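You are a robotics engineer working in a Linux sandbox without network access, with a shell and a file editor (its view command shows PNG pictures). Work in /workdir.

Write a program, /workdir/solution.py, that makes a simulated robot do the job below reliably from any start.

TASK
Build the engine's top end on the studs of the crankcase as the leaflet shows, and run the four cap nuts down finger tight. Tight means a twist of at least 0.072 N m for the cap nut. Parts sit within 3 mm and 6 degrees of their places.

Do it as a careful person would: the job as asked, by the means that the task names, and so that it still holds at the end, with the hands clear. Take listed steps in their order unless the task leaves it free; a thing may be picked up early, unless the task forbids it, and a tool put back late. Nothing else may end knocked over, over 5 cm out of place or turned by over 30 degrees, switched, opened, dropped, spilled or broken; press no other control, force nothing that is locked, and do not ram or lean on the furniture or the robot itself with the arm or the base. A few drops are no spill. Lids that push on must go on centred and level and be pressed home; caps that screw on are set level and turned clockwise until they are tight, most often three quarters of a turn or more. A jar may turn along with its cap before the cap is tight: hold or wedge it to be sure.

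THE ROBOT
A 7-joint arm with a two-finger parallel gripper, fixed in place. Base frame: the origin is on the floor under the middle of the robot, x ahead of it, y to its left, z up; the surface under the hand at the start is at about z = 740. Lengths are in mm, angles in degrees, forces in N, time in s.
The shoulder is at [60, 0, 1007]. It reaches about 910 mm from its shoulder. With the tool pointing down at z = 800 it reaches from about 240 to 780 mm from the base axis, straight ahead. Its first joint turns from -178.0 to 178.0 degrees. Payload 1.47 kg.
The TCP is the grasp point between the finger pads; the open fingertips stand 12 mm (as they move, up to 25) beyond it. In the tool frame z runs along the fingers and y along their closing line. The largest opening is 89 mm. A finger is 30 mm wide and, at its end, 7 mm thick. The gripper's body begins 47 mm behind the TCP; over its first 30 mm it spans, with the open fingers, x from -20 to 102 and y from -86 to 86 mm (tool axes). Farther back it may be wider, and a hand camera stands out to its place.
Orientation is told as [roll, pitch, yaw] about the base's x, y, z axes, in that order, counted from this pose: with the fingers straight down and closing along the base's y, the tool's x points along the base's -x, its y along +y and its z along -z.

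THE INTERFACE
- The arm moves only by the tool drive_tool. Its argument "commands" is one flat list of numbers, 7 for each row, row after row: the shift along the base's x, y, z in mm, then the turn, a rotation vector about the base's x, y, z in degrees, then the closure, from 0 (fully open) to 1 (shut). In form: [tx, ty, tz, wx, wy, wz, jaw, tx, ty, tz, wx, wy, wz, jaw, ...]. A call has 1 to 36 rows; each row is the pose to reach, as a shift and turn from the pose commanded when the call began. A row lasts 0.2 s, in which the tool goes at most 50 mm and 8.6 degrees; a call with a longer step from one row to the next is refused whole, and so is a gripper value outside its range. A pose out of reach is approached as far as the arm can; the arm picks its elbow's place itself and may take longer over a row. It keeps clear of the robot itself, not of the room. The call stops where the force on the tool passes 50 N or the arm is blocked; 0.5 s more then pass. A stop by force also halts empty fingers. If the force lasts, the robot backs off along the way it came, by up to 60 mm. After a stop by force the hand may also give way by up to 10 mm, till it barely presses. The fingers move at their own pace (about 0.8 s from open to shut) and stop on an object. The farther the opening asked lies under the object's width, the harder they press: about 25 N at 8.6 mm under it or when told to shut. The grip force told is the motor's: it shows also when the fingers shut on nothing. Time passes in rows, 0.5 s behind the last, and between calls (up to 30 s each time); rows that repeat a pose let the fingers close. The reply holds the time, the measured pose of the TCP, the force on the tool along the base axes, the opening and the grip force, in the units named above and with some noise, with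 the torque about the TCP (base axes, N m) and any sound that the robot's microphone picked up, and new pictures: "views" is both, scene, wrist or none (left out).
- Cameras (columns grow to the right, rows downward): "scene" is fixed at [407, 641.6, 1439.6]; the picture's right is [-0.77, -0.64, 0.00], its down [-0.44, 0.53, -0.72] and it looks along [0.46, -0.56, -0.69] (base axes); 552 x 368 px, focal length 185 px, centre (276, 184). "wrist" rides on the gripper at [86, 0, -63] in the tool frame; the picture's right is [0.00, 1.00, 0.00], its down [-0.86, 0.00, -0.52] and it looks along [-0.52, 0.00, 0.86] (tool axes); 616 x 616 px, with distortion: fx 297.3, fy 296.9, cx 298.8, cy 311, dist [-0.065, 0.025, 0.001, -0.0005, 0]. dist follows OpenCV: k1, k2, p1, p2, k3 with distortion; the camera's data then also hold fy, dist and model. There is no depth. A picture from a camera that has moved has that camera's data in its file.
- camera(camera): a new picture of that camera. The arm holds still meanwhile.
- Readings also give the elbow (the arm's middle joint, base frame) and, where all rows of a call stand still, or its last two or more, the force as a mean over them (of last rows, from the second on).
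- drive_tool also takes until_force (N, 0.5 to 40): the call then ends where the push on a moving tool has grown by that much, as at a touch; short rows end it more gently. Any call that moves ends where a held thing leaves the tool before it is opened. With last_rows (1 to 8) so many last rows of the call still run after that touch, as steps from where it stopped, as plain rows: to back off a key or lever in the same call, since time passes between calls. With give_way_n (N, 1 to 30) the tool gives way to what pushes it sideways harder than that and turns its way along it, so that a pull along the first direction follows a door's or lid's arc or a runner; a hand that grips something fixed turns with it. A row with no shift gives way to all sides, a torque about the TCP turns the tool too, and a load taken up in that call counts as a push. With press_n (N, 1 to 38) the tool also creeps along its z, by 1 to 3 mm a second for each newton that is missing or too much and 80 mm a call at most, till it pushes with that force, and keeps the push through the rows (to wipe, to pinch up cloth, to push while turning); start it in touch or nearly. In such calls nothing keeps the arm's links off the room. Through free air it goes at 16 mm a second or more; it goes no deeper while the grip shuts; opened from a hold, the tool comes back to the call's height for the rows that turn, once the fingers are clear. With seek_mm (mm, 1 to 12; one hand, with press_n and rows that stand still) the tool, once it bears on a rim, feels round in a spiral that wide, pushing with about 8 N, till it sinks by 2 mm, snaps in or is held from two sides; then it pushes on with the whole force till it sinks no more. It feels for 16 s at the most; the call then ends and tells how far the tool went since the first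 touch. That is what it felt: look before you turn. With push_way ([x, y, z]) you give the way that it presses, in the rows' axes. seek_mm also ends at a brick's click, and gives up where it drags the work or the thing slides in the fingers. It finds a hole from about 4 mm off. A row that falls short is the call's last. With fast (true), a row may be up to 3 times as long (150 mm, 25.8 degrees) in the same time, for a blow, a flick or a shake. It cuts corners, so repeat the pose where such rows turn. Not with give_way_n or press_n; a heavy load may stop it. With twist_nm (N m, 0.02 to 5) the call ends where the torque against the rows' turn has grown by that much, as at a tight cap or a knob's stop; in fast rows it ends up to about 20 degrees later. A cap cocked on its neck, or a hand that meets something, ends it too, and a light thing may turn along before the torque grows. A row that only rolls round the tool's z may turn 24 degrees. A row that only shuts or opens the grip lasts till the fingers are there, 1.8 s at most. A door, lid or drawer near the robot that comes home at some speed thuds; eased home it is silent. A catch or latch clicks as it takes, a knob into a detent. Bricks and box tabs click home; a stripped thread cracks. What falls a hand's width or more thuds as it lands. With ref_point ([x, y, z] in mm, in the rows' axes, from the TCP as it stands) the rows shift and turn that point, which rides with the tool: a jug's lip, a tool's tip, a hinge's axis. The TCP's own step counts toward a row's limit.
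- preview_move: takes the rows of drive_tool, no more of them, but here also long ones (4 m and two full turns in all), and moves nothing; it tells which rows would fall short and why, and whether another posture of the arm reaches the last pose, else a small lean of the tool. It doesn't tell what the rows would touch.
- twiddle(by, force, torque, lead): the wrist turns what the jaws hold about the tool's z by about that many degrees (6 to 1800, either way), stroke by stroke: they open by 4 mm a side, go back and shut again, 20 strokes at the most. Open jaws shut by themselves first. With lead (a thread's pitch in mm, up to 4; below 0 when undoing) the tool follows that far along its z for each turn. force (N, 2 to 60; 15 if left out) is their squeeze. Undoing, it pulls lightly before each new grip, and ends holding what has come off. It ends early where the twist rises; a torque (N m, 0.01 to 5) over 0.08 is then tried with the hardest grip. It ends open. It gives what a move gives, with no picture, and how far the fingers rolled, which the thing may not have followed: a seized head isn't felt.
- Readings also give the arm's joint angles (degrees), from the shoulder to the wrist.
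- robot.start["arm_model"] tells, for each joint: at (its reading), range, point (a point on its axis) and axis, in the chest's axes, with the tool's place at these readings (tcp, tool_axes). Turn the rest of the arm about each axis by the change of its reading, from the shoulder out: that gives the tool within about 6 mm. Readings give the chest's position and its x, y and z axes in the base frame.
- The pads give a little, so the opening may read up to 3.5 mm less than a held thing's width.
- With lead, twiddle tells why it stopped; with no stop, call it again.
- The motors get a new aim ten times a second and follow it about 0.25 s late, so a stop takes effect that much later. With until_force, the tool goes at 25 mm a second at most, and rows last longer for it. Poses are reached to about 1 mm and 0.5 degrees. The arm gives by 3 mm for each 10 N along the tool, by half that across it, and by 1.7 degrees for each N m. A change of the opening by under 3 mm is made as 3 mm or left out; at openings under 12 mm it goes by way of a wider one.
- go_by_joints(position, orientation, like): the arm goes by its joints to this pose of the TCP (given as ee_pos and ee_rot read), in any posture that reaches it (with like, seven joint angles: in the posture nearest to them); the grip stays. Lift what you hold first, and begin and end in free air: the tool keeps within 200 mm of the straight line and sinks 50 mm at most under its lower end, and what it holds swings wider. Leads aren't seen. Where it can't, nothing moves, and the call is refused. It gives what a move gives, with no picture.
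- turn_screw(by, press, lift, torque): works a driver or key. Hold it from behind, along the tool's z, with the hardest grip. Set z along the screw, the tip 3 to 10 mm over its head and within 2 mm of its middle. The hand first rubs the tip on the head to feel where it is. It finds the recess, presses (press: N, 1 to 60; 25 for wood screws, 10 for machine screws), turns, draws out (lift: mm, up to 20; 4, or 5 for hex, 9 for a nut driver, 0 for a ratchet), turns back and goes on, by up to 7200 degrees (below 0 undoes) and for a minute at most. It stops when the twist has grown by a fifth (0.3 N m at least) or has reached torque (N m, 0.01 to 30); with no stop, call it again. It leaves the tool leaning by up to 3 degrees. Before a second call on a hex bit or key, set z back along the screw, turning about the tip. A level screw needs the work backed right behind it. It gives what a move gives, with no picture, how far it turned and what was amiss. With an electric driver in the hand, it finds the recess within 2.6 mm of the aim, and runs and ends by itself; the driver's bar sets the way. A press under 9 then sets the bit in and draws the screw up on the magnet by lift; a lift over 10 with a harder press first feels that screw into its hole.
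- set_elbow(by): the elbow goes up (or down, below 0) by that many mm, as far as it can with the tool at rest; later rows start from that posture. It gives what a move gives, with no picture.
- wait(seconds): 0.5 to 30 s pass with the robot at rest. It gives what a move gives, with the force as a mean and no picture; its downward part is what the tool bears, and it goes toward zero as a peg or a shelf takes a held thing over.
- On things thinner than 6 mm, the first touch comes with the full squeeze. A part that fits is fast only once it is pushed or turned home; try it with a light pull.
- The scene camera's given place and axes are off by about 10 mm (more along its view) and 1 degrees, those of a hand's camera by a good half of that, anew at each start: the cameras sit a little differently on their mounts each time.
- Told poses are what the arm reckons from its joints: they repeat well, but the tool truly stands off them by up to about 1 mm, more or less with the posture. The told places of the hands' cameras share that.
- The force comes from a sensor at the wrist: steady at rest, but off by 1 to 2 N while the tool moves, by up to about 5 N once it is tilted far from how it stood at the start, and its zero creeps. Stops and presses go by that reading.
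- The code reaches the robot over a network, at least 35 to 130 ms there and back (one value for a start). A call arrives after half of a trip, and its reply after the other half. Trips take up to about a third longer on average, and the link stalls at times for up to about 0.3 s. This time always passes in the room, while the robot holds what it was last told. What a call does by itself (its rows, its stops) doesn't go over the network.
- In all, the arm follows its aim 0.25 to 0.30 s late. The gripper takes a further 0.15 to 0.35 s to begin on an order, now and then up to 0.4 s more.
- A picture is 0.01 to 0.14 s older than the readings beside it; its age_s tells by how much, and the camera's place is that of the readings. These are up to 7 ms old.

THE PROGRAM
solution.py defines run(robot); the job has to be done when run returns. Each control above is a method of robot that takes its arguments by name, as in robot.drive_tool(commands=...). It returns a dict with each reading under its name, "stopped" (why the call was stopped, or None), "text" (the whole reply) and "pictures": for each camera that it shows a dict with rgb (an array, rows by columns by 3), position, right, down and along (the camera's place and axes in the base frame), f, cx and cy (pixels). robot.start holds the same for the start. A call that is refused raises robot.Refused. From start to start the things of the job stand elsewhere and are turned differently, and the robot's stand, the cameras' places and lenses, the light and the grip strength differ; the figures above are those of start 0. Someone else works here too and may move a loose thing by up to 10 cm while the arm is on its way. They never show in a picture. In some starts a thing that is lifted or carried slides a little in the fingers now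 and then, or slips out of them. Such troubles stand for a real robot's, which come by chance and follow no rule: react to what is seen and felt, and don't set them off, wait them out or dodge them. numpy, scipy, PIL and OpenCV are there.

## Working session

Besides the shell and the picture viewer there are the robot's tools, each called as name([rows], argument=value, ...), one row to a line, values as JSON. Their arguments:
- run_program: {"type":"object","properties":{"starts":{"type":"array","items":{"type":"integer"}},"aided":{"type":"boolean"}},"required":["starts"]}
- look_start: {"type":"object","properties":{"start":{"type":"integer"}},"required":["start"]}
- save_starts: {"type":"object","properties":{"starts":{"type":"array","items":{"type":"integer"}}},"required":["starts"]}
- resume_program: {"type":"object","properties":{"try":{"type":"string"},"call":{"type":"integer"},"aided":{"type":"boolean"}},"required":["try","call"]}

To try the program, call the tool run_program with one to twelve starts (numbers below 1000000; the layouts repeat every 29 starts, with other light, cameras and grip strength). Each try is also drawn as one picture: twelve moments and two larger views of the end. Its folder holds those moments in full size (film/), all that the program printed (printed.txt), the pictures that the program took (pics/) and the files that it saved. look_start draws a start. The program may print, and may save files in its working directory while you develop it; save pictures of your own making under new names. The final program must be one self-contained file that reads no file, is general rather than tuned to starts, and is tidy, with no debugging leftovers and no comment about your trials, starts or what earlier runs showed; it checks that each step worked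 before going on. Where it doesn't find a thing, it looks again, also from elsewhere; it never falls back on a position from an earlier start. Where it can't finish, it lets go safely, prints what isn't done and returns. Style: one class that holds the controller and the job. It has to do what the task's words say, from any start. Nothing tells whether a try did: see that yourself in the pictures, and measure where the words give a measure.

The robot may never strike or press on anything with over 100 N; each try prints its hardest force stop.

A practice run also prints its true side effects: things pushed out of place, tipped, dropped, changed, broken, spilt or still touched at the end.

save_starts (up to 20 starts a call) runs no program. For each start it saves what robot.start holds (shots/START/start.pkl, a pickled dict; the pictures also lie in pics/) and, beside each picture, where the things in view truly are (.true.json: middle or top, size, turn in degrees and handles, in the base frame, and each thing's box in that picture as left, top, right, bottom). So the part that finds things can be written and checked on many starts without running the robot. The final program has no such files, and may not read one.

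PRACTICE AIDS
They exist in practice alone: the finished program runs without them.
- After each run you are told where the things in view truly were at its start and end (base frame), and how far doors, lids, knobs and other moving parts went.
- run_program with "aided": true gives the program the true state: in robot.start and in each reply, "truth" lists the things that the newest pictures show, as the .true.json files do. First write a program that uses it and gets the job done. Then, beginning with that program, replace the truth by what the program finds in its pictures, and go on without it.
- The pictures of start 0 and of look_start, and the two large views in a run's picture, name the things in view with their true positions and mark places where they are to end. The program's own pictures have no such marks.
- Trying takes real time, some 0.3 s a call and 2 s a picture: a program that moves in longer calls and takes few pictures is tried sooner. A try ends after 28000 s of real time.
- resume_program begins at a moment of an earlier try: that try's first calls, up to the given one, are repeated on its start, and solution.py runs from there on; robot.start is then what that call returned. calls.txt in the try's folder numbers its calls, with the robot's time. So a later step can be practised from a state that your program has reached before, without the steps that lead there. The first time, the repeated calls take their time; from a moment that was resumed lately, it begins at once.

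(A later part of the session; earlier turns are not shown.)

```bash
cd /workdir && cat src/30_camera.py src/40_edges.py src/45_relief.py
```

```text
    # ------------------------------------------------------------------ the hand camera

    def snap(self):
        """A picture from the hand, at rest."""
        picture = self.pause(views="wrist")["pictures"]["wrist"]
        told = np.array([picture["right"], picture["down"], picture["along"]]).T
        told = Rotation.from_matrix(told).as_matrix()
        if self.mount is None:
            self.mount = pose(told.T @ (picture["position"] - self.tool[:3, 3]))
            self.told_axes = self.tool[:3, :3].T @ told
        lens = np.array([[picture["f"], 0, picture["cx"]], [0, picture["fy"], picture["cy"]], [0, 0, 1]])
        return self.develop(self.expose(picture["rgb"], lens=lens, dist=np.array(picture["dist"], float),
                                        told=pose(self.tool[:3, 3], told), tool=self.tool.copy(), width=self.width))

    @staticmethod
    def expose(rgb, **values):
        shades = cv2.GaussianBlur(np.sqrt(np.float32(rgb) + 4), (0, 0), 0.7)
        return Record(grey=cv2.cvtColor(np.ascontiguousarray(rgb), cv2.COLOR_RGB2GRAY),
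                      shades=np.uint16(SHADE_STEPS * shades), **values)

    def develop(self, view):
        """Sets the camera's true pose, and the mask of what the hand doesn't hide."""
        view.eye = view.told @ self.mount
        view.clear = np.ones_like(view.grey)
        weights = np.linspace(0, 1, 6)[:, None, None, None]
        for piece in hand_pieces(view.width)[:9]:
            points = (weights * piece[:, None] + (1 - weights) * piece[None]).reshape(-1, 3)
            local = carry(inverse(view.eye) @ view.tool, points)
            ahead = np.hypot(local[:, 0], local[:, 1]) < 2.2 * local[:, 2]
            if ahead.sum() > 2:
                pixels = self.project(view, carry(view.tool, points[ahead]))
                cv2.fillConvexPoly(view.clear, cv2.convexHull(np.round(pixels).astype(np.int32)), 0)
        view.clear[[0, -1]] = view.clear[:, [0, -1]] = 0
        view.clear = cv2.erode(view.clear, np.ones((5, 5), np.uint8))
        return view

    @staticmethod
    def project(view, points):
        local = carry(inverse(view.eye), points)
        depth = np.maximum(local[..., 2], 0.3 * np.hypot(local[..., 0], local[..., 1]) + 1e-6)
        x, y = local[..., 0] / depth, local[..., 1] / depth
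        k1, k2, p1, p2, k3 = view.dist
        r = x * x + y * y
        gain = 1 + r * (k1 + r * (k2 + r * k3))
        u = x * gain + 2 * p1 * x * y + p2 * (r + 2 * x * x)
        v = y * gain + 2 * p2 * x * y + p1 * (r + 2 * y * y)
        return np.stack([u * view.lens[0, 0] + view.lens[0, 2], v * view.lens[1, 1] + view.lens[1, 2]], -1)

    @staticmethod
    def sight_lines(view, pixels):
        """Directions in the camera's frame, with a depth of one."""
        pixels = np.asarray(pixels, float).reshape(-1, 1, 2)
        plane = cv2.undistortPointsIter(pixels, view.lens, view.dist, None, None, (3, 20, 1e-8))[:, 0]
        return np.c_[plane, np.ones(len(plane))]

    @staticmethod
    def sample(image, pixels, mode=cv2.INTER_LINEAR):
        flat_pixels = np.asarray(pixels, np.float32).reshape(-1, 2)
        count = len(flat_pixels)
        padded = np.resize(flat_pixels, (count // 512 + 1, 512, 2))
        values = cv2.remap(image, padded, None, mode, borderMode=cv2.BORDER_REPLICATE)
        return values.reshape(-1, *image.shape[2:])[:count].reshape(*np.shape(pixels)[:-1], *image.shape[2:])

    @staticmethod
    def lattice(frame, half_x, half_y, step):
        """Points of a level grid round a frame's origin: rows along y, columns along x."""
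        x, y = np.meshgrid(np.arange(-half_x, half_x + step / 2, step), np.arange(-half_y, half_y + step / 2, step))
        return carry(frame, np.stack([x, y, np.zeros_like(x)], -1))

    def shades(self, view, pixels):
        return self.sample(view.shades, pixels) * (self.balance / SHADE_STEPS)

    def balance_colours(self, views):
        """Takes out the cast of the light and the camera, going by the green of the bench."""
        shades = np.vstack([view.shades[::6, ::6].reshape(-1, 3) for view in views]) / SHADE_STEPS
        red, yellow = tint_of(shades).T
        green = shades[(np.abs(yellow - red - 0.38) < 0.16) & (red < 0.15)]
        if len(green) > 300:
            self.balance = BENCH_SHADE / np.median(green, 0)

    def unhidden(self, view, pixels):
        return self.sample(view.clear, pixels, cv2.INTER_NEAREST) > 0

    def rectify(self, view, points):
        """The picture's shades at the points, and where it shows them."""
        pixels = self.project(view, points)
        return self.shades(view, pixels), self.unhidden(view, pixels)

    def calibrate(self, views):
        """Finds how the camera truly sits on the hand from features that the pictures share."""
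        sift, matcher = cv2.SIFT_create(1500, contrastThreshold=0.015, enable_precise_upscale=True), cv2.BFMatcher()
        features = []
        for view in views:
            mask = cv2.erode(view.clear, np.ones((51, 51), np.uint8))
            spots, marks = sift.detectAndCompute(view.grey, mask)
            features.append((self.sight_lines(view, [spot.pt for spot in spots]), marks))
        pairs, lines = [], []
        for i, j in itertools.combinations(range(len(views)), 2):
            for best, second in matcher.knnMatch(features[i][1], features[j][1], k=2):
                if best.distance < 0.7 * second.distance:
                    pairs.append((i, j))
                    lines.append((features[i][0][best.queryIdx], features[j][0][best.trainIdx]))
        pairs, lines = np.array(pairs), unit(lines)
        told, mount = np.array([view.told for view in views]), self.mount

        def misses(change, chosen):
            eyes = (told @ mount @ pose(change[:3], spin(change[3:])))[pairs[chosen]]
            rays = np.einsum("nkij,nkj->nki", eyes[..., :3, :3], lines[chosen])
            base = eyes[:, 1, :3, 3] - eyes[:, 0, :3, 3]
            normals = np.cross(base[:, None], rays)
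            return 300 * np.sum(rays[:, 0] * normals[:, 1], -1) / np.sqrt(np.sum(normals ** 2, (1, 2)) + 1e-6)

        change = np.zeros(6)
        for gate, scale in ((30, 4), (6, 1), (2, 0.4)):
            chosen = np.abs(misses(change, slice(None))) < gate
            change = least_squares(misses, change, args=(chosen,), loss="cauchy", f_scale=scale).x
        self.mount = mount @ pose(change[:3], spin(change[3:]))
        for view in views:
            self.develop(view)
        return np.sum(np.abs(misses(change, slice(None))) < 1)

    def camera_pose(self, eye, side, tilt):
        """The tool pose that puts the camera at `eye`, looking away from `side`, `tilt` off the vertical."""
        rotation = attitude(side, tilt - CAMERA_PITCH)
        return pose(eye - rotation @ self.told_axes @ self.mount[:3, 3], rotation)

    # ------------------------------------------------------------------ fitting outlines to pictures

    def nearest_edges(self, view, points, tangents, reach):
        """For each outline point: the edge's pixel across the outline, its normal and its weight."""
        pixels = self.project(view, points)
        along = unit(self.project(view, points + 0.5 * tangents) - pixels)
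        normals = along[:, ::-1] * (1, -1)
        offsets = np.arange(-reach - 1, reach + 1.1, 0.5)
        probes = pixels[:, None] + offsets[:, None] * normals[:, None]
        profile = sum(self.shades(view, probes + side * along[:, None]) for side in (-1, 0, 1)) / 3
        slope = np.linalg.norm(profile[:, 2:] - profile[:, :-2], axis=-1)
        before, here, after = slope[:, :-2], slope[:, 1:-1], slope[:, 2:]
        peaks = np.where((here >= before) & (here > after), here, 0)
        best = np.argmax(peaks * np.exp(-(offsets[2:-2] / reach) ** 2), 1)
        before, here, after, peak = (a[np.arange(len(best)), best] for a in (before, here, after, peaks))
        found = offsets[2:-2][best] + 0.25 * (after - before) / np.maximum(2 * here - before - after, 1e-6) * (peak > 0)
        visible = self.unhidden(view, probes[:, [0, -1]]).all(1)
        weights = visible * peak ** 2 / (peak ** 2 + 0.15 ** 2)
        return pixels + found[:, None] * normals, normals, weights, visible

    def fit(self, views, outline, slack, reaches):
        """Adjusts values, from zero, until outline(values, view) lies on the pictures' edges.

        `slack` tells how far each value may be off. Returns the values and the
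        share of the visible outline that lies on an edge.
        """
        slack = np.array(slack, float)
        values, share = np.zeros(len(slack)), 0.0
        for reach in reaches:
            rows, misses, weights, shown = [], [], [], 0
            for view in views:
                points, tangents = outline(values, view)
                targets, normals, weight, visible = self.nearest_edges(view, points, tangents, reach)
                pixels = self.project(view, points)
                rows.append(np.stack([np.sum((self.project(view, outline(values + step, view)[0]) - pixels) * normals, 1)
                                      for step in 0.01 * np.diag(slack)], 1) / 0.01)
                misses.append(np.sum((targets - pixels) * normals, 1))
                weights.append(weight)
                shown += visible.sum()
            rows, misses, weights = np.vstack(rows), np.concatenate(misses), np.concatenate(weights)
            change = np.zeros(len(values))
            for scale in np.array([1, 0.6, 0.4, 0.25, 0.25, 0.25]) * reach:
                trust = weights / (1 + ((misses - rows @ change) / scale) ** 2) ** 2
                normal = rows.T @ (rows * trust[:, None]) + np.eye(len(values))
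                change = np.linalg.solve(normal, rows.T @ (trust * misses) - values / slack)
            values = values + change * slack
            share = np.sum(weights * (np.abs(misses - rows @ change) < 1)) / max(shown, 20)
        return values, share

    @staticmethod
    def lines_of(part, eye):
        """Points and tangents of the lines that a part shows to an eye, all in the part's frame."""
        if part.profile is None:
            return part.lines
        lines = [part.lines]
        for (z0, r0), (z1, r1) in zip(part.profile, part.profile[1:]):
            if z1 > z0:
                count = int((z1 - z0) / 1.2) + 1
                parts = (np.arange(count) + 0.5) / count
                z, radius, slope = z0 + parts * (z1 - z0), r0 + parts * (r1 - r0), (r1 - r0) / (z1 - z0)
                cosine = (radius + slope * (eye[2] - z)) / np.hypot(eye[0], eye[1])
                z, radius, cosine = (a[np.abs(cosine) < 1] for a in (z, radius, cosine))
                for side in (-1, 1):
                    angle = np.arctan2(eye[1], eye[0]) + side * np.arccos(cosine)
                    points = np.c_[radius * np.cos(angle), radius * np.sin(angle), z]
                    normals = np.c_[np.cos(angle), np.sin(angle), np.full(len(z), -slope)]
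                    lines.append(np.c_[points, unit(np.cross(normals, eye - points))])
        lines = np.vstack(lines)
        probes = lines[:, None, :3] + np.arange(1.0, 30, 1.5)[:, None] * unit(eye - lines[:, :3])[:, None]
        inside = np.hypot(probes[..., 0], probes[..., 1]) + 0.1 < np.interp(probes[..., 2], *part.profile.T, 0, 0)
        return lines[~inside.any(1)]

    def fit_part(self, views, part, guess, slack, reaches=(8, 5, 3, 2, 2), axes=None):
        """The part's pose near a guess, and the share of its outline that the pictures bear out.

        `slack` holds three shifts and three turns along `axes`, the base's if none are given.
        """
        axes = np.eye(3) if axes is None else axes[:3, :3]
        lines = {id(view): self.lines_of(part, carry(inverse(guess), view.eye[:3, 3])) for view in views}

        def placed(values):
            return pose(guess[:3, 3] + axes @ values[:3], spin(axes @ values[3:]) @ guess[:3, :3])

        def outline(values, view):
            frame, own = placed(values), lines[id(view)]
            return carry(frame, own[:, :3]), own[:, 3:] @ frame[:3, :3].T

        values, share = self.fit(views, outline, slack, reaches)
        return placed(values), share

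    # ------------------------------------------------------------------ the relief of the bench

    def cells(self, points):
        """Column and row in the relief, which has a cell for each square millimetre."""
        return carry(self.to_cells, points)[..., :2]

    def lookup(self, relief, points):
        cells = np.clip(np.round(self.cells(points)).astype(int), 0, 2 * AREA)
        return relief[cells[..., 1], cells[..., 0]]

    def headroom(self, relief, frame, points):
        """The least height over the relief of points that are given in a frame."""
        frame = np.float32(self.to_cells @ frame)
        column, row, z = frame[:3, :3] @ points.T + frame[:3, 3:]
        cells = cv2.remap(relief, column[None], row[None], cv2.INTER_NEAREST, borderMode=cv2.BORDER_REPLICATE)
        return float((z - cells[0]).min())

    def relief(self, without=()):
        """The height of whatever stands at each place."""
        heights = self.ground.copy()
        for thing in self.things:
            if thing in without:
                continue
            for solid in thing.part.solids:
                clouds = [carry(thing.pose, cloud) for cloud in solid]
                outlines = [cv2.convexHull(np.round(16 * self.cells(cloud)).astype(np.int32)) for cloud in clouds]
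                left, low, width, height = np.array(cv2.boundingRect(outlines[0])) // 16 + (0, 0, 2, 2)
                patch = heights[max(low, 0):max(low + height, 0), max(left, 0):max(left + width, 0)]
                if patch.size:
                    outlines = [outline - 16 * np.int32([max(left, 0), max(low, 0)]) for outline in outlines]
                    top = cv2.fillPoly(np.zeros_like(patch), outlines, clouds[0][:, 2].max(), shift=4)
                    np.maximum(patch, top, out=patch)
        return heights

    def in_sight(self, relief, eye, points):
        """Whether nothing in the relief stands between the eye and each point."""
        rays = points[..., None, :] + np.arange(12, 200, 8.0)[:, None] * unit(eye - points)[..., None, :]
        return np.all(self.lookup(relief, rays) < rays[..., 2], -1)

    def chart_clutter(self, views):
        """Enters all that is neither bare bench nor a known thing: the leaflets, far off, and low clutter."""
        grid = self.lattice(self.area, *AREA, 4)
        bare = np.zeros(grid.shape[:2], np.uint8)
        for view in views:
            shades, seen = self.rectify(view, grid)
            tint = tint_of(shades)
            bare += seen & (tint[..., 0] < 0.5 * tint[..., 1] - 0.13)
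        bare = cv2.morphologyEx((bare > 1).astype(np.uint8), cv2.MORPH_OPEN, disc(1))
        wide = cv2.morphologyEx(bare, cv2.MORPH_OPEN, disc(3))
        top = cv2.fillConvexPoly(np.zeros_like(bare), cv2.convexHull(cv2.findNonZero(wide)), 1)
        self.ground[:] = self.bench
        known = cv2.dilate((self.lookup(self.relief(), grid) > self.bench).astype(np.uint8), disc(3))
        clutter = cv2.morphologyEx(top * (1 - bare) * (1 - known), cv2.MORPH_OPEN, disc(2))
        far = cv2.morphologyEx((1 - bare) * (1 - known), cv2.MORPH_OPEN, disc(8))
        far[:(AREA[1] + 150) // 4] = 0
        slope = np.cumsum(np.maximum.accumulate(far, 0), 0) * 4 / np.tan(np.radians(LEAFLET_LEAN))
        heights = np.maximum(22.0 * clutter, np.minimum(slope, LEAFLET_HEIGHT))
        self.ground[:] = self.bench + cv2.resize(heights, self.ground.shape[::-1], interpolation=cv2.INTER_NEAREST)
        self.bench_top = cv2.resize(top, self.ground.shape[::-1], interpolation=cv2.INTER_NEAREST)

    def chart(self, without=()):
        """The relief, widened by each of the margins."""
        layers = [self.relief(without)]
        for growth in np.diff(MARGINS, prepend=0):
            layers.append(cv2.dilate(layers[-1], disc(growth)))
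        return layers[1:]

    def close_chart(self, without):
        """A chart for tight places: its first layer has no margin."""
        return [self.relief(without)] + self.chart(without)

    def leeway(self, chart, tool, width, level, joints=None, load=None):
        """How far the hand could sink before it comes too near to anything; wider margins at a higher level."""
        fingers, body = hand_points(round(width))
        groups = [(tool, fingers, level, 0.5), (tool, body, level + 1, MARGINS[level + 1])]
        if load is not None:
            groups.append((tool, np.float32(load), level + 1, 0.0))
        if joints is not None:
            _, points, axes = self.forward(joints)
            hub = carry(tool, [(0, 0, z) for z in (-175, -210, -245, -280)])
            balls = np.vstack([hub, (hub[1] + points[5]) / 2, points[5] - FOREARM @ axes[4:6]])
            groups.append((pose(), np.float32(balls[:, None] + 42 * BOWL).reshape(-1, 3), max(level + 1, 2), 6.0))
        return min(self.headroom(chart[layer], frame, points) - under for frame, points, layer, under in groups)

    def drum_gap(self, points):
        """How near points come to the crankcase's round ends, which overhang its plate."""
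        x, y, z = carry(inverse(self.engine), points).T
        return min(np.maximum(np.hypot(y, z - DRUM_AXIS) - radius, np.maximum(left - x, x - right)).min()
                   for left, right, radius in DRUM_SIZES)

    def case_gap(self, tool, width, fineness=3):
        """How near the hand comes to any part of the crankcase; below zero, how deep it is in it."""
        points = carry(tool, np.vstack(hand_points(round(width), fineness)))
        x, y, z = (carry(inverse(self.engine), points) + DECK * UP).T
        gaps = [np.max([left - x, x - right, np.abs(y) - half, z - top], 0) for left, right, half, top in CASE_BLOCKS]
        gaps += [np.maximum(np.hypot(x - a, y - b) - radius, z - top) for a, b, radius, top in CASE_POSTS]
        return min(np.min(gaps), self.drum_gap(points))
```

```bash
cd /workdir && cat src/50_finding.py; cat lg.sh last.sh; nproc; free -g
```

```text
    # ------------------------------------------------------------------ finding things

    def showing(self, views, point, relief, most=4):
        """The views that show a point best."""
        over = np.r_[point[:2], max(point[2] + 8, self.lookup(relief, point))]
        good = [view for view in views if self.rectify(view, point[None])[1][0]
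                and self.in_sight(relief, view.eye[:3, 3], over)]
        return sorted(good, key=lambda view: np.linalg.norm(view.eye[:3, 3] - point))[:most]

    def zone_grid(self, zone, level, step):
        return self.lattice(shifted(zone.frame, level * UP), *zone.half, step)

    def blend_views(self, views, grid, relief, measure):
        """The mean of a measure of the views' shades over a grid; the steeper a view, the more it counts."""
        total, count, coarse = 0, 1e-3, grid[::4, ::4]
        for view in views:
            shades, seen = self.rectify(view, grid)
            eye = view.eye[:3, 3]
            weight = unit(eye - coarse)[..., 2] ** 6 * (0.02 + self.in_sight(relief, eye, coarse))
            weight = cv2.resize(weight, seen.shape[::-1]) * cv2.erode(seen.astype(np.uint8), disc(3))
            total, count = total + weight * measure(shades), count + weight
        return total / count

    def spot_flat(self, views, zone, relief, part):
        """Looks for the lines of a part's top face among the edges seen at that height."""
        def directions(image):
            doubled = np.sum((cv2.Sobel(image, -1, 1, 0) + 1j * cv2.Sobel(image, -1, 0, 1)) ** 2, -1)
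            return doubled / (np.abs(doubled) + 8)

        grid = self.zone_grid(zone, part.height + (RACK.height if part.tint else 0), 2)
        field = self.blend_views(views, grid, relief, directions)
        field = cv2.GaussianBlur(field.real, (0, 0), 0.7) + 1j * cv2.GaussianBlur(field.imag, (0, 0), 0.7)
        size = [fft.next_fast_len(length + 80) for length in field.shape]
        spectrum = fft.fft2(field.astype(np.complex64), size)
        points, tangents = part.lines[:, 0] + 1j * part.lines[:, 1], part.lines[:, 3] + 1j * part.lines[:, 4]
        best, yaws = np.zeros(field.shape), np.zeros(field.shape)
        for yaw in np.arange(0, 360, 240 / np.abs(points).max()):
            turn = np.exp(1j * np.radians(yaw))
            pattern, cells = np.zeros(size, np.complex64), np.round(points * turn / 2)
            np.add.at(pattern, (cells.imag.astype(int), cells.real.astype(int)), -(tangents * turn) ** 2 / len(points))
            score = fft.ifft2(spectrum * fft.fft2(pattern).conj()).real[:len(field), :field.shape[1]]
            yaws[score > best] = yaw
            best = np.maximum(best, score)
        return [(best[top], pose(grid[top], zone.frame[:3, :3]) @ flat(0, 0, 0, yaws[top]))
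                for top in peaks(best, 8, 0.08)[:5]]

    def spot_patches(self, views, zone, relief, part):
        """Looks for small patches of a part's metal; the guesses have it on its side."""
        guesses, grids = [], [self.zone_grid(zone, level, 2) for level in ((7, 19) if part is NUT else (5, 15))]
        if part is NUT and self.built:
            grids.append(grids[0] + (self.lookup(relief, grids[0]) - self.bench)[..., None] * UP)
        for grid in grids:
            metal = self.blend_views(views, grid, relief, METALS[part]) * self.open_to(part, relief, grid)
            score = cv2.GaussianBlur(metal, (0, 0), 1.5) - 2 * cv2.GaussianBlur(metal, (0, 0), 7)
            guesses += [(score[top], pose(grid[top], ON_ITS_SIDE) @ pose(-part.height / 2 * UP))
                        for top in peaks(score, 5, 0.1)]
        return guesses

    def open_to(self, part, relief, points):
        """Where metal that is seen may be the part's: many of the known things are as grey as a dowel."""
        return (part is NUT) | (self.lookup(relief, points) < points[..., 2] - 1.3)

    def spot_bores(self, views, zone, relief, part):
        """Looks for a bright rim round a dark bore, a dowel's height over whatever can bear it."""
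        def rims(shades):
            light = light_of(shades)
            around = np.sort([np.roll(light, step, (0, 1)) for step in np.int32(ring(0, 0, 4.2)[::2, :2].round())], 0)
            return np.clip(around[1] - cv2.blur(light, (3, 3)), 0, 0.6)

        guesses = []
        for level in (0, 8, 12.5):
            grid = self.zone_grid(zone, level + part.height, 1)
            bears = np.abs(self.lookup(relief, grid) - self.bench - level) < 3
            score = self.blend_views(views, grid, relief, rims) * cv2.dilate(bears.astype(np.uint8), disc(2))
            guesses += [(score[top], pose(grid[top] - part.height * UP)) for top in peaks(score, 6, 0.06)]
        return guesses

    def spot_bands(self, views, zone, relief, part):
        """Looks for the camshaft's four bright bands and its black sprocket."""
        spots = [[(x, y, 0) for x in part.profile[:, 0].reshape(-1, 2).mean(1)] for y in (-5, 0, 5)]
        guesses = []
        for level in (23, 33):
            grid = self.zone_grid(zone, level, 1.5)
            light = cv2.blur(self.blend_views(views, grid, relief, light_of), (2, 2))
            best, yaws = np.zeros(light.shape), np.zeros(light.shape)
            for yaw in range(0, 360, 6):
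                steps = np.int32(np.round(carry(flat(0, 0, 0, yaw), spots) / 1.5))
                score = self.banding(np.mean([[np.roll(light, -step[1::-1], (0, 1)) for step in row]
                                              for row in steps], 0))
                yaws[score > best] = yaw
                best = np.maximum(best, score)
            best *= self.lookup(relief, grid) < self.bench + 20
            guesses += [(best[top], pose(grid[top] - 8 * UP, zone.frame[:3, :3] @ spin((0, 0, yaws[top])) @ ON_ITS_SIDE))
                        for top in peaks(best, 8, 0.05)]
        return guesses

    @staticmethod
    def banding(levels):
        """How much the camshaft's bands stand out, from the light on each of its nine sections."""
        bands, gaps = levels[2::2], levels[1::2]
        steps = np.minimum(bands - gaps, np.concatenate([bands[:-1] - gaps[1:], bands[-1:] - gaps[-1:]]))
        return np.minimum(0.5 * (bands.min(0) - levels[0]), steps.min(0) + steps.mean(0))

    def light(self, view, points):
        return light_of(self.rectify(view, points)[0])

    def contrast(self, views, part, frame):
        """How clearly a dowel's bore or the camshaft's bands show."""
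        def light(view, points):
            return self.light(view, carry(frame, points))

        results = []
        for view in views:
            eye = carry(inverse(frame), view.eye[:3, 3])
            if part is DOWEL:
                rim, bore = (light(view, ring(0, 0, radius, DOWEL.height * (eye[2] > 0))[:, :3]) for radius in (4.2, 1))
                results.append(0.5 * (np.percentile(rim, 25) - bore.mean()))
            else:
                z, radius = part.profile.reshape(-1, 2, 2).mean(1).T
                levels = np.array([light(view, np.c_[np.outer(radius, bearing(heading(eye) + turn)[:2]), z])
                                   for turn in range(-50, 51, 20)])
                results.append(self.banding(np.r_[np.sort(levels[:, 0])[1], levels[:, 1:].mean(0)]))
        return np.percentile(results, 70)

    def sheen(self, views, frame):
        """How much a bright streak along a dowel stands out from both its flanks."""
        streaks = []
        for view in views:
            side = heading(carry(inverse(frame), view.eye[:3, 3]))
            skin = [[5 * bearing(side + turn) + z * UP for z in range(4, 13, 2)] for turn in range(-75, 76, 15)]
            light = np.median(self.light(view, carry(frame, skin)), 1)
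            streaks.append(np.max(light - np.maximum(np.minimum.accumulate(light), np.minimum.accumulate(light[::-1])[::-1])))
        return np.mean(streaks)

    def gasket_tint(self, views, frame):
        """The colour of a gasket's two long sides."""
        spots = carry(frame, [(x, y, 0) for x in range(-14, 15, 4) for y in (-33, 33)])
        samples = [tint_of(shades)[seen] for shades, seen in (self.rectify(view, spots) for view in views)]
        return np.median(np.vstack(samples + [np.zeros((1, 2))]), 0)

    def weigh(self, views, part, guess, relief):
        """A thing fitted near a guess; its score tells how well the pictures bear it out."""
        if part is NUT:
            return self.weigh_patch(views, part, guess, relief)
        if part is DOWEL and lying(guess):
            thing = self.weigh_patch(views, part, guess, relief)
            thing.pose = self.fit_part(views, part, thing.pose, (1.5, 1.5, 1, 3, 3, 8), (3, 2, 2))[0]
            thing.score *= min(self.sheen(views, thing.pose) / 0.42, 1)
            return thing
        if part is DOWEL:
            frame, score = self.fit_part(views, part, guess, (2, 2, 0.7, 2, 2, 2), (3, 2, 2))
        else:
            slack = (3, 3, 4, 8, 8, 4) if part is CAMSHAFT else (3, 3, 1.5, 1, 1, 4)
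            frame, score = self.fit_part(views, part, guess, slack)
        if part.tint and np.linalg.norm(self.gasket_tint(views, frame) - part.tint) > 0.25:
            score = 0.0
        if part.profile is not None:
            score *= np.clip(self.contrast(views, part, frame) / 0.25, 0, 1)
        return Record(part=part, pose=frame, score=score, relaid=0)

    def weigh_patch(self, views, part, guess, relief):
        """Tries the ways a small part can rest round the guess's middle against its metal in the pictures."""
        middle = self.middle(part, guess)
        overlap = self.metal_overlap(views, part, middle, relief)
        supports = self.lookup(relief, middle + ring(0, 0, 4)[:, :3])

        def placed(tilt, values):
            return pose(middle + values[:3], spin((0, 0, 8 * values[3])) @ spin((0, tilt, 0))) @ pose(-part.height / 2 * UP)

        def tried(tilt, values, steps):
            def rate(trial):
                frame = placed(tilt, trial)
                return overlap(frame) - 0.012 * np.abs(carry(frame, bulk(part))[:, 2].min() - supports).min()

            return *climb(rate, values, np.eye(4)[:4 if tilt % 180 else 3], steps), tilt

        on_side, *standing = (NUT_LYING, 0, 180) if part is NUT else (90,)
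        centred = tried(0, np.zeros(4), (3, 1.5))[1]
        turned = max((tried(on_side, centred + (0, 0, 0, yaw / 8), (1,)) for yaw in range(0, 360, 45)), key=first)[1]
        starts = [(on_side, turned)] + [(tilt, centred) for tilt in standing]
        if part is NUT and np.linalg.norm(carry(inverse(self.engine), middle)[:2] - STUDS, axis=1).min() < 5:
            starts = [(0, centred + (0, 0, lift, 0)) for lift in (0, 3, 6)]
        score, values, tilt = max((tried(*start, (1, 0.5, 0.5, 0.25)) for start in starts), key=first)
        return Record(part=part, pose=placed(tilt, values), score=score, relaid=0)

    def metal_overlap(self, views, part, middle, relief):
        """A function that tells how well a part at a pose covers the metal that is seen at it and close round it."""
        cloud = bulk(part)
        pieces = [cloud[cloud[:, 2] < 2], cloud[np.hypot(cloud[:, 0], cloud[:, 1]) < 7]]
        patches = []
        for view in views:
            centre = self.project(view, middle)
            step = view.lens[0, 0] / carry(inverse(view.eye), middle)[2] / 2
            pixels = centre + step * np.moveaxis(np.mgrid[-36:37, -36:37][::-1], 0, -1)
            rays = self.sight_lines(view, pixels).reshape(*pixels.shape[:2], 3) @ view.eye[:3, :3].T
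            points = view.eye[:3, 3] + rays * (middle[2] - view.eye[2, 3]) / rays[..., 2:]
            metal = METALS[part](self.shades(view, pixels)) * self.open_to(part, relief, points)
            seen = self.unhidden(view, pixels) & (part is NUT or self.in_sight(relief, view.eye[:3, 3], points))
            patches.append((view, centre, step, metal, seen))

        def overlap(frame):
            shared, either = 0, 1e-6
            for view, centre, step, metal, seen in patches:
                shape = np.zeros(metal.shape, np.uint8)
                for piece in pieces:
                    pixels = (self.project(view, carry(frame, piece)) - centre) / step + 36
                    cv2.fillConvexPoly(shape, cv2.convexHull(np.int32(16 * pixels + 0.5)), 255, cv2.LINE_AA, 4)
                near = seen * np.minimum(cv2.blur(shape, (29, 29)) / 40, 1)
                shared += np.sum(near * np.minimum(shape / 255, metal))
                either += np.sum(near * np.maximum(shape / 255, metal))
            return shared / either

        return overlap

    def find_fitted(self, views, part, seat):
        """The score and pose of a part that is on its seat or has stuck over it."""
        entry = self.entry_height(part, seat)
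        if part is NUT:
            nut = self.weigh_patch(views, part, seat, np.full_like(self.ground, seat[2, 3]))
            return nut.score, nut.pose
        if part is DOWEL:
            frames = [shifted(seat, lift * UP) for lift in range(-2, 12)]
            return max(((self.rim_glint(views, frame), frame) for frame in frames), key=first)
        lifts = (0, 6, 12) if part is CAMSHAFT else np.arange(0, entry, 7)
        fits = [self.fit_part(views, part, shifted(seat, lift * UP), (2, 2, 4, 5, 5, 3)) for lift in lifts]
        return max(((share, frame) for frame, share in fits), key=first)

    def rim_glint(self, views, frame):
        """How clearly the bright rim of a dowel shows round a stud."""
        results = []
        for view in views:
            side = heading(carry(inverse(frame), view.eye[:3, 3]))
            arc = np.array([bearing(side + turn) for turn in range(-100, 101, 20)])
            rim, wall, stud = (self.light(view, carry(frame, radius * arc + (DOWEL.height + z) * UP))
                               for radius, z in ((4.3, -1), (5, -4.5), (3, 2.5)))
            results.append(5 * np.clip(rim - np.maximum(wall, stud), -0.1, 0.3).mean())
        return np.mean(results)

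    def detect(self, views, part, zone, count=1, anew=None):
        """Up to `count` things of a kind in a zone, besides the known ones; one of those may be sought anew."""
        relief, found = self.relief([anew]), []
        spotters = {NUT: [self.spot_patches], DOWEL: [self.spot_bores, self.spot_patches], CAMSHAFT: [self.spot_bands]}
        guesses = [sorted(spot(views, zone, relief, part), key=first, reverse=True)[:14]
                   for spot in spotters.get(part, [self.spot_flat])]
        for promise, guess in itertools.chain(*guesses):
            near = self.showing(views, self.middle(part, guess), relief)
            if len(near) > (part.profile is not None) and np.linalg.norm((guess[:3, 3] - self.shoulder)[:2]) < FARTHEST:
                thing = self.weigh(near, part, guess, relief)
                thing.score -= 0.15 * (len(near) == 1)
                doubts = sum(np.linalg.norm(place - self.middle(part, thing.pose)) < 10 for place in self.doubtful)
                doubts += 0.7 * (part is DOWEL and lying(guess))
                found.append((thing.score + promise / 2 - 0.3 * doubts, thing))
        chosen = []
        for _, thing in sorted(found, key=first, reverse=True):
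            others = [self.middle(part, other.pose) for other in chosen + self.things
                      if other.part is part and other is not anew]
            apart = all(np.linalg.norm((self.middle(part, thing.pose) - other)[:2]) > 11 for other in others)
            if apart and thing.score > part.least:
                chosen.append(thing)
        return chosen[:count]

    @staticmethod
    def middle(part, frame):
        return carry(frame, (0, 0, 0 if part.profile is None else part.profile[[0, -1], 0].mean()))
#!/bin/bash
sed -e 's/stopped in row [0-9]*: //; s/the force on the tool changed by as much as was asked/TOUCH/; s/; the commanded pose.*\(, '"'"'the tool went\)/\1/; s/; the commanded pose.*//; s/{"joints allow[^]]*\], //; s/the tool went since the first touch/went/; s/true-est/e/; s/ q \[.*//' "$@" | grep -v "None {'fingers rolled': 720" | cut -c1-150
#!/bin/bash
r=$(ls /workdir/runs | tail -1 | cut -d_ -f1)
for d in /workdir/runs/${r}_*; do echo "#### $(basename $d)"; /workdir/lg.sh $d/log.txt | cut -c1-${1:-130}; done
2
               total        used        free      shared  buff/cache   available
Mem:               3           0           3           0           0           3
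Swap:              0           0           0
```

```bash
cd /workdir && cat /tmp/ed.py; cat /tmp/feas.py; cat /tmp/a3.py; cat par.sh; cat /tmp/cam.py; cat off.py | head -60
```

```text
import re
def sub(f,a,b,n=1):
    s=open('/workdir/src/'+f).read()
    assert s.count(a)>=1,(f,a)
    assert n==0 or s.count(a)==n,(f,a,s.count(a))
    open('/workdir/src/'+f,'w').write(s.replace(a,b))
def between(f,a,b,new):
    s=open('/workdir/src/'+f).read(); i=s.index(a); j=s.index(b,i) if b else len(s)
    open('/workdir/src/'+f,'w').write(s[:i]+new+s[j:])
import sys; sys.path.insert(0,'/workdir'); sys.path.insert(0,'/tmp')
from off import *
np.set_printoptions(precision=1,suppress=True,linewidth=200)
P={p.name:p for p in list(PARTS.values())+[CRANKCASE]}
def full(n):
    b=load(n); b.area=b.E
    T,b.ground,b.bench_top=pickle.load(open('/tmp/full%d.pk'%n,'rb'))
    b.things=[Record(part=P[k],pose=p,relaid=0) for k,p in T]; b.engine=b.things[0].pose; b.built=[]; b.drums=Record(part=DRUMS,pose=b.engine); b.things.append(b.drums)
    for t in b.things:
        if t.part is CAMSHAFT: t.pose[2,3]+=1.5
        if t.part is NUT:
            d,q=compare(b,t,b.TR)
            if q['tilt']<20: t.pose=pose(np.r_[q['centre'][:2],q['foot_top_z'][0]])
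    return b
class Sim(TopEndBuilder):
    def locate(s,t): pass
    def recover(s): pass
    def survey(s): return True
    def free_hand(s): pass
    def take(s,t,g):
        lean,roll=np.degrees(np.arcsin(g.tool[2,:2])); s.g=g; s.t=t
        s.out+=' %s%.0f%s/%.1f'%(t.part.name[0]+t.part.name[-1],-lean+0,'r%.0f'%roll if abs(roll)>4 else '',g.cost)
    def put_on(s,seat): s.t.pose=seat; return True
    def examine(s,p,seat): return None
    def recheck_nuts(s): pass
    def install(s,p,seat):
        if not s.built: s.out+=' ||'
        super().install(p,seat)
    def put_down(b):
        t,g=b.t,b.g
        pl=b.parking(b.chart([t]),t.part,b.sites(t),g.grip,g.widths); t.relaid+=1; F=pl.rest
        if t.part in(NUT,DOWEL):
            tl=angle_between(F[:3,2],UP); b.out+='P%.0f'%tl; z=carry(F,bulk(t.part))[:,2].min()
            F=pose(np.r_[F[:2,3],z]) if tl<40 else pose(np.r_[F[:2,3],z+7.6],spin(UP*heading(F[:3,2]))@spin((0,98,0)))
        else: b.out+='P'
        t.pose=F
    def drag(s,t):
        t0=time.time(); tool,shift=s.dragging(t); lean,roll=np.degrees(np.arcsin(tool[2,:2]))
        s.out+=' [DRAG %s %s by %s lean %.0f roll %.0f %.0fs]'%(t.part.name,carry(inverse(s.area),t.pose[:3,3]),s.area[:3,:3].T@shift,-lean,roll,time.time()-t0); t.pose=shifted(t.pose,shift)
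        t.pose[2,3]+=s.lookup(s.relief([t]),t.pose[:3,3])-carry(t.pose,bulk(t.part))[:,2].min()
if __name__=='__main__':
  for n in map(int,sys.argv[1:]):
    b=full(n); b.__class__=Sim; b.out='%2d r%3.0f|'%(n,np.linalg.norm((b.engine[:3,3]-b.shoulder)[:2])); t0=time.time()
    import io
    with contextlib.redirect_stdout(io.StringIO()) as o: b.work()
    print(b.out,'%.0fs'%(time.time()-t0),o.getvalue().replace('The top end is built and its four cap nuts are tight.','').strip()[:300],flush=True)
import sys; sys.path.insert(0,'/workdir'); sys.path.insert(0,'/tmp')
from off import *
from feas import Sim
np.set_printoptions(precision=1,suppress=True,linewidth=200)
for n in sys.argv[1:]:
    b=run('041_start'+n); m=[m for m in b.M if m['tag']=='confirm' and any(b.tucked(Record(part=BY[k],pose=p)) and np.allclose(p,m['info'][1]) for k,p,_ in m['things'] if k in('dowel','cap nut'))][0]
    state(b,m); b.things=[t for t in b.things if t not in b.built]; b.built=[]
    t=[t for t in b.things if b.tucked(t)][0]
    for k in range(5):
        t0=time.time(); g=b.choose(t,None); P=carry(inverse(b.engine),t.pose[:3,3])
        if g:
            R=b.engine[:3,:3].T@g.tool[:3,:3]
            print(n,P,'grasp head %.0f lean %.0f roll %.0f open %.0f cost %.1f'%(heading(R[:,0]),-np.degrees(np.arcsin(R[2,0])),np.degrees(np.arcsin(R[2,1])),g.opening,g.cost),'grip',g.grip[:3,3],'gap %.1f %.1f'%(b.case_gap(g.tool,g.opening),b.case_gap(g.tool,g.hold)),'%.0fs'%(time.time()-t0)); 
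        p=b.rolling(t)
        if not p: print(n,P,'no roll'); break
        T,pinch,stroke=p; print(n,P,'roll',(b.engine[:3,:3].T@T[:3,2]).round(2),carry(inverse(b.engine),T[:3,3]),b.engine[:3,:3].T@pinch,np.linalg.norm(stroke).round(1),'%.0fs'%(time.time()-t0))
        t.pose=shifted(t.pose,pinch-3*unit(pinch)+stroke/2)
par () 
{ 
    ( python3 "$@" 0 1 2 3 4 5 6 7 > /tmp/o1 2>&1 & python3 "$@" 8 10 12 14 16 17 18 19 > /tmp/o2 2>&1;
    wait );
    cat /tmp/o1 /tmp/o2
}
import sys; sys.path.insert(0,'/workdir')
from off import *
import os
np.set_printoptions(precision=1,suppress=True,linewidth=200)
def world(n):
    b=load(n); b.area=b.E; b.ground=np.full((2*AREA[1]+1,2*AREA[0]+1),740,np.float32)
    ext=np.abs(carry(pose(rotation=b.E[:3,:3]),corners((-400,-330,0),(400,330,0)))).max(0)[:2]
    b.zone=Record(frame=b.E,half=(400,320)); f='/tmp/things%d.pk'%n
    P={p.name:p for p in list(PARTS.values())+[CRANKCASE]}
    if not os.path.exists(f):
        E,sh=b.fit_part(b.V[-4:],CRANKCASE,shifted(b.E,UP*100),(6,6,1,.1,.1,3),(12,8,5,3,2))
        b.things=[Record(part=CRANKCASE,pose=E)]
        for part in (BLOCK,RACK,BARREL,HEAD,COVER)+GASKETS: b.things+=b.detect(b.V[4:],part,b.zone)
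        pickle.dump([(t.part.name,t.pose) for t in b.things],open(f,'wb'))
    b.things=[Record(part=P[k],pose=p) for k,p in pickle.load(open(f,'rb'))]
    return b
if __name__=='__main__':
  for n in map(int,sys.argv[1:]):
    b=world(n); V=b.V[4:]; s='%d'%n
    for part,cnt in ((CAMSHAFT,1),(NUT,4),(DOWEL,4)):
        part.least=.2; t0=time.time(); F=b.detect(V,part,b.zone,cnt+2); b.things+=F[:cnt]; s+=' | %.0fs'%(time.time()-t0)
        for t in F:
            d,q=compare(b,t,b.TR); d=np.linalg.norm(d)
            s+=' %.2f'%t.score+('' if d<2.5 else '(%.0f)'%d if d<15 else 'F')
            if part is DOWEL and abs(t.pose[2,2])<.7: s+='L'
            if part is NUT and d<15 and abs(angle_between(t.pose[:3,2],UP)-q['tilt'])>15: s+='T'
    print(s)
    b.chart_clutter(b.V); H=b.relief()
    P={p.name:p for p in list(PARTS.values())+[CRANKCASE]}
    pickle.dump(([(t.part.name,t.pose) for t in b.things],b.ground,b.bench_top),open('/tmp/full%d.pk'%n,'wb'))
    cv2.imwrite('/workdir/v/map%d.png'%n,cv2.applyColorMap(np.clip(np.sqrt(H-740)*16,0,255).astype(np.uint8),cv2.COLORMAP_TURBO)[::-1])
import pickle,glob,sys,time,importlib
from lib import *
import lib
def _setarea(s,k,v):
    object.__setattr__(s,k,v)
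    if k=='area' and v is not None: object.__setattr__(s,'to_cells',shifted(inverse(v),(*AREA,740.)))
TopEndBuilder.__setattr__=_setarea
def mkview(b,rgb,**k):
    v=b.develop(b.expose(rgb,**k)); v.rgb=rgb; return v
np.set_printoptions(precision=2,suppress=True,linewidth=200)
from mont import mont
def load(n):
    f=sorted(glob.glob('/workdir/runs/*_start%d/survey.pk'%n))[-1]
    D=pickle.load(open(f,'rb'))
    class R: start=D['start']; Refused=RuntimeError
    b=TopEndBuilder(R); b.mount=D['mount']; b.told_axes=D['told_axes']; b.V=D['V']; b.TR=D['TR']; b.E=D['E']; b.m0=D['m0']
    b.V=[mkview(b,v.rgb,lens=v.lens,dist=v.dist,told=v.told,tool=v.tool,width=v.width) for v in b.V]
    b.balance_colours(b.V[4:])
    return b
def have(): return sorted({int(f.split('start')[1].split('/')[0]) for f in glob.glob('/workdir/runs/*/survey.pk')})
def save(name,rgb): cv2.imwrite('/workdir/v/'+name+'.png',np.ascontiguousarray(rgb[:,:,::-1]))
def tile(ims,cols):
    ims=list(ims)
    h=max(i.shape[0] for i in ims); w=max(i.shape[1] for i in ims)
    ims=[np.pad(i,((0,h-i.shape[0]),(0,w-i.shape[1]),(0,0))) for i in ims]
    while len(ims)%cols: ims.append(np.zeros_like(ims[0]))
    return np.vstack([np.hstack(ims[k:k+cols]) for k in range(0,len(ims),cols)])
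def oldview(b,f):
    D=pickle.load(open(f,'rb')); p=D['pic']
    told=Rotation.from_matrix(np.array([p['right'],p['down'],p['along']]).T).as_matrix()
    tool=pose(D['ee_pos'],Rotation.from_euler('xyz',D['ee_rot'],degrees=True).as_matrix()@TOOL_DOWN)
    lens=np.array([[p['f'],0,p['cx']],[0,p['fy'],p['cy']],[0,0,1]])
    return b.develop(Record(rgb=np.ascontiguousarray(p['rgb']),lens=lens,dist=np.array(p['dist'],float),told=pose(tool[:3,3],told),tool=tool,width=D['width']))
def rect(b,v,F,hx,hy,step=.2,grid=10):
    P=b.lattice(F,hx,hy,step); im=b.sample(v.rgb,b.project(v,P),cv2.INTER_CUBIC).copy()
    if grid:
        for x in np.arange(-(hx//grid)*grid,hx,grid):
            for y in np.arange(-(hy//grid)*grid,hy,grid): cv2.circle(im,(int(round((x+hx)/step)),int(round((y+hy)/step))),2 if x or y else 4,(0,255,255),-1)
    return im[::-1]
def draw(b,v,P,im=None,col=(255,0,255),sc=1):
    im=cv2.resize(v.rgb,None,fx=sc,fy=sc,interpolation=cv2.INTER_CUBIC) if im is None else im
    for p in b.project(v,P):
        cv2.circle(im,tuple(np.round(((p+.5)*sc-.5)*16).astype(int).tolist()),12,col,-1,cv2.LINE_AA,4)
    return im
NAMES={'base gasket':(BASE_GASKET,12.4),'fire ring gasket':(FIRE_GASKET,12.4),'cover gasket':(COVER_GASKET,12.4),'new cylinder barrel':(BARREL,7.9),'new cylinder head':(HEAD,7.9),'finned cam cover':(COVER,12.4)}
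def truepose(t):
    return flat(*t['centre'][:2],t['foot_top_z'][1],t['yaw'])@pose((NAMES[t['name']][1],0,0))
class Plot:
    def __init__(s,x0,x1,y0,y1,w=500,h=400,g=.2):
        s.r=(x0,x1,y0,y1); s.im=np.full((h,w,3),255,np.uint8); s.w,s.h=w,h
        for x in np.arange(np.ceil(x0/g)*g,x1,g): a=s.p(x,y0); cv2.line(s.im,(a[0],0),(a[0],h),(220,)*3); cv2.putText(s.im,'%.1f'%x,(a[0],h-3),0,.35,(0,0,0))
        for y in np.arange(np.ceil(y0/g)*g,y1,g): a=s.p(x0,y); cv2.line(s.im,(0,a[1]),(w,a[1]),(220,)*3); cv2.putText(s.im,'%.1f'%y,(0,a[1]),0,.35,(0,0,0))
    def p(s,x,y): x0,x1,y0,y1=s.r; return int((x-x0)/(x1-x0)*s.w),int((y1-y)/(y1-y0)*s.h)
    def dots(s,X,Y,c):
        for x,y in zip(X,Y): cv2.circle(s.im,s.p(x,y),1,c,-1)
PARTS={'base gasket':BASE_GASKET,'fire ring gasket':FIRE_GASKET,'cover gasket':COVER_GASKET,'new cylinder barrel':BARREL,'new cylinder head':HEAD,'finned cam cover':COVER,'hollow dowel':DOWEL,'cap nut':NUT,'new camshaft':CAMSHAFT,'dowel block':BLOCK,'gasket rest':RACK}
def truecentre(b,t):
    if t.part.profile is not None: return b.middle(t.part,t.pose)
    off={BARREL.name:7.9,HEAD.name:7.9,BLOCK.name:0,RACK.name:0}.get(t.part.name,12.4)
    return carry(t.pose,(-off,0,-t.part.height/2))
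```

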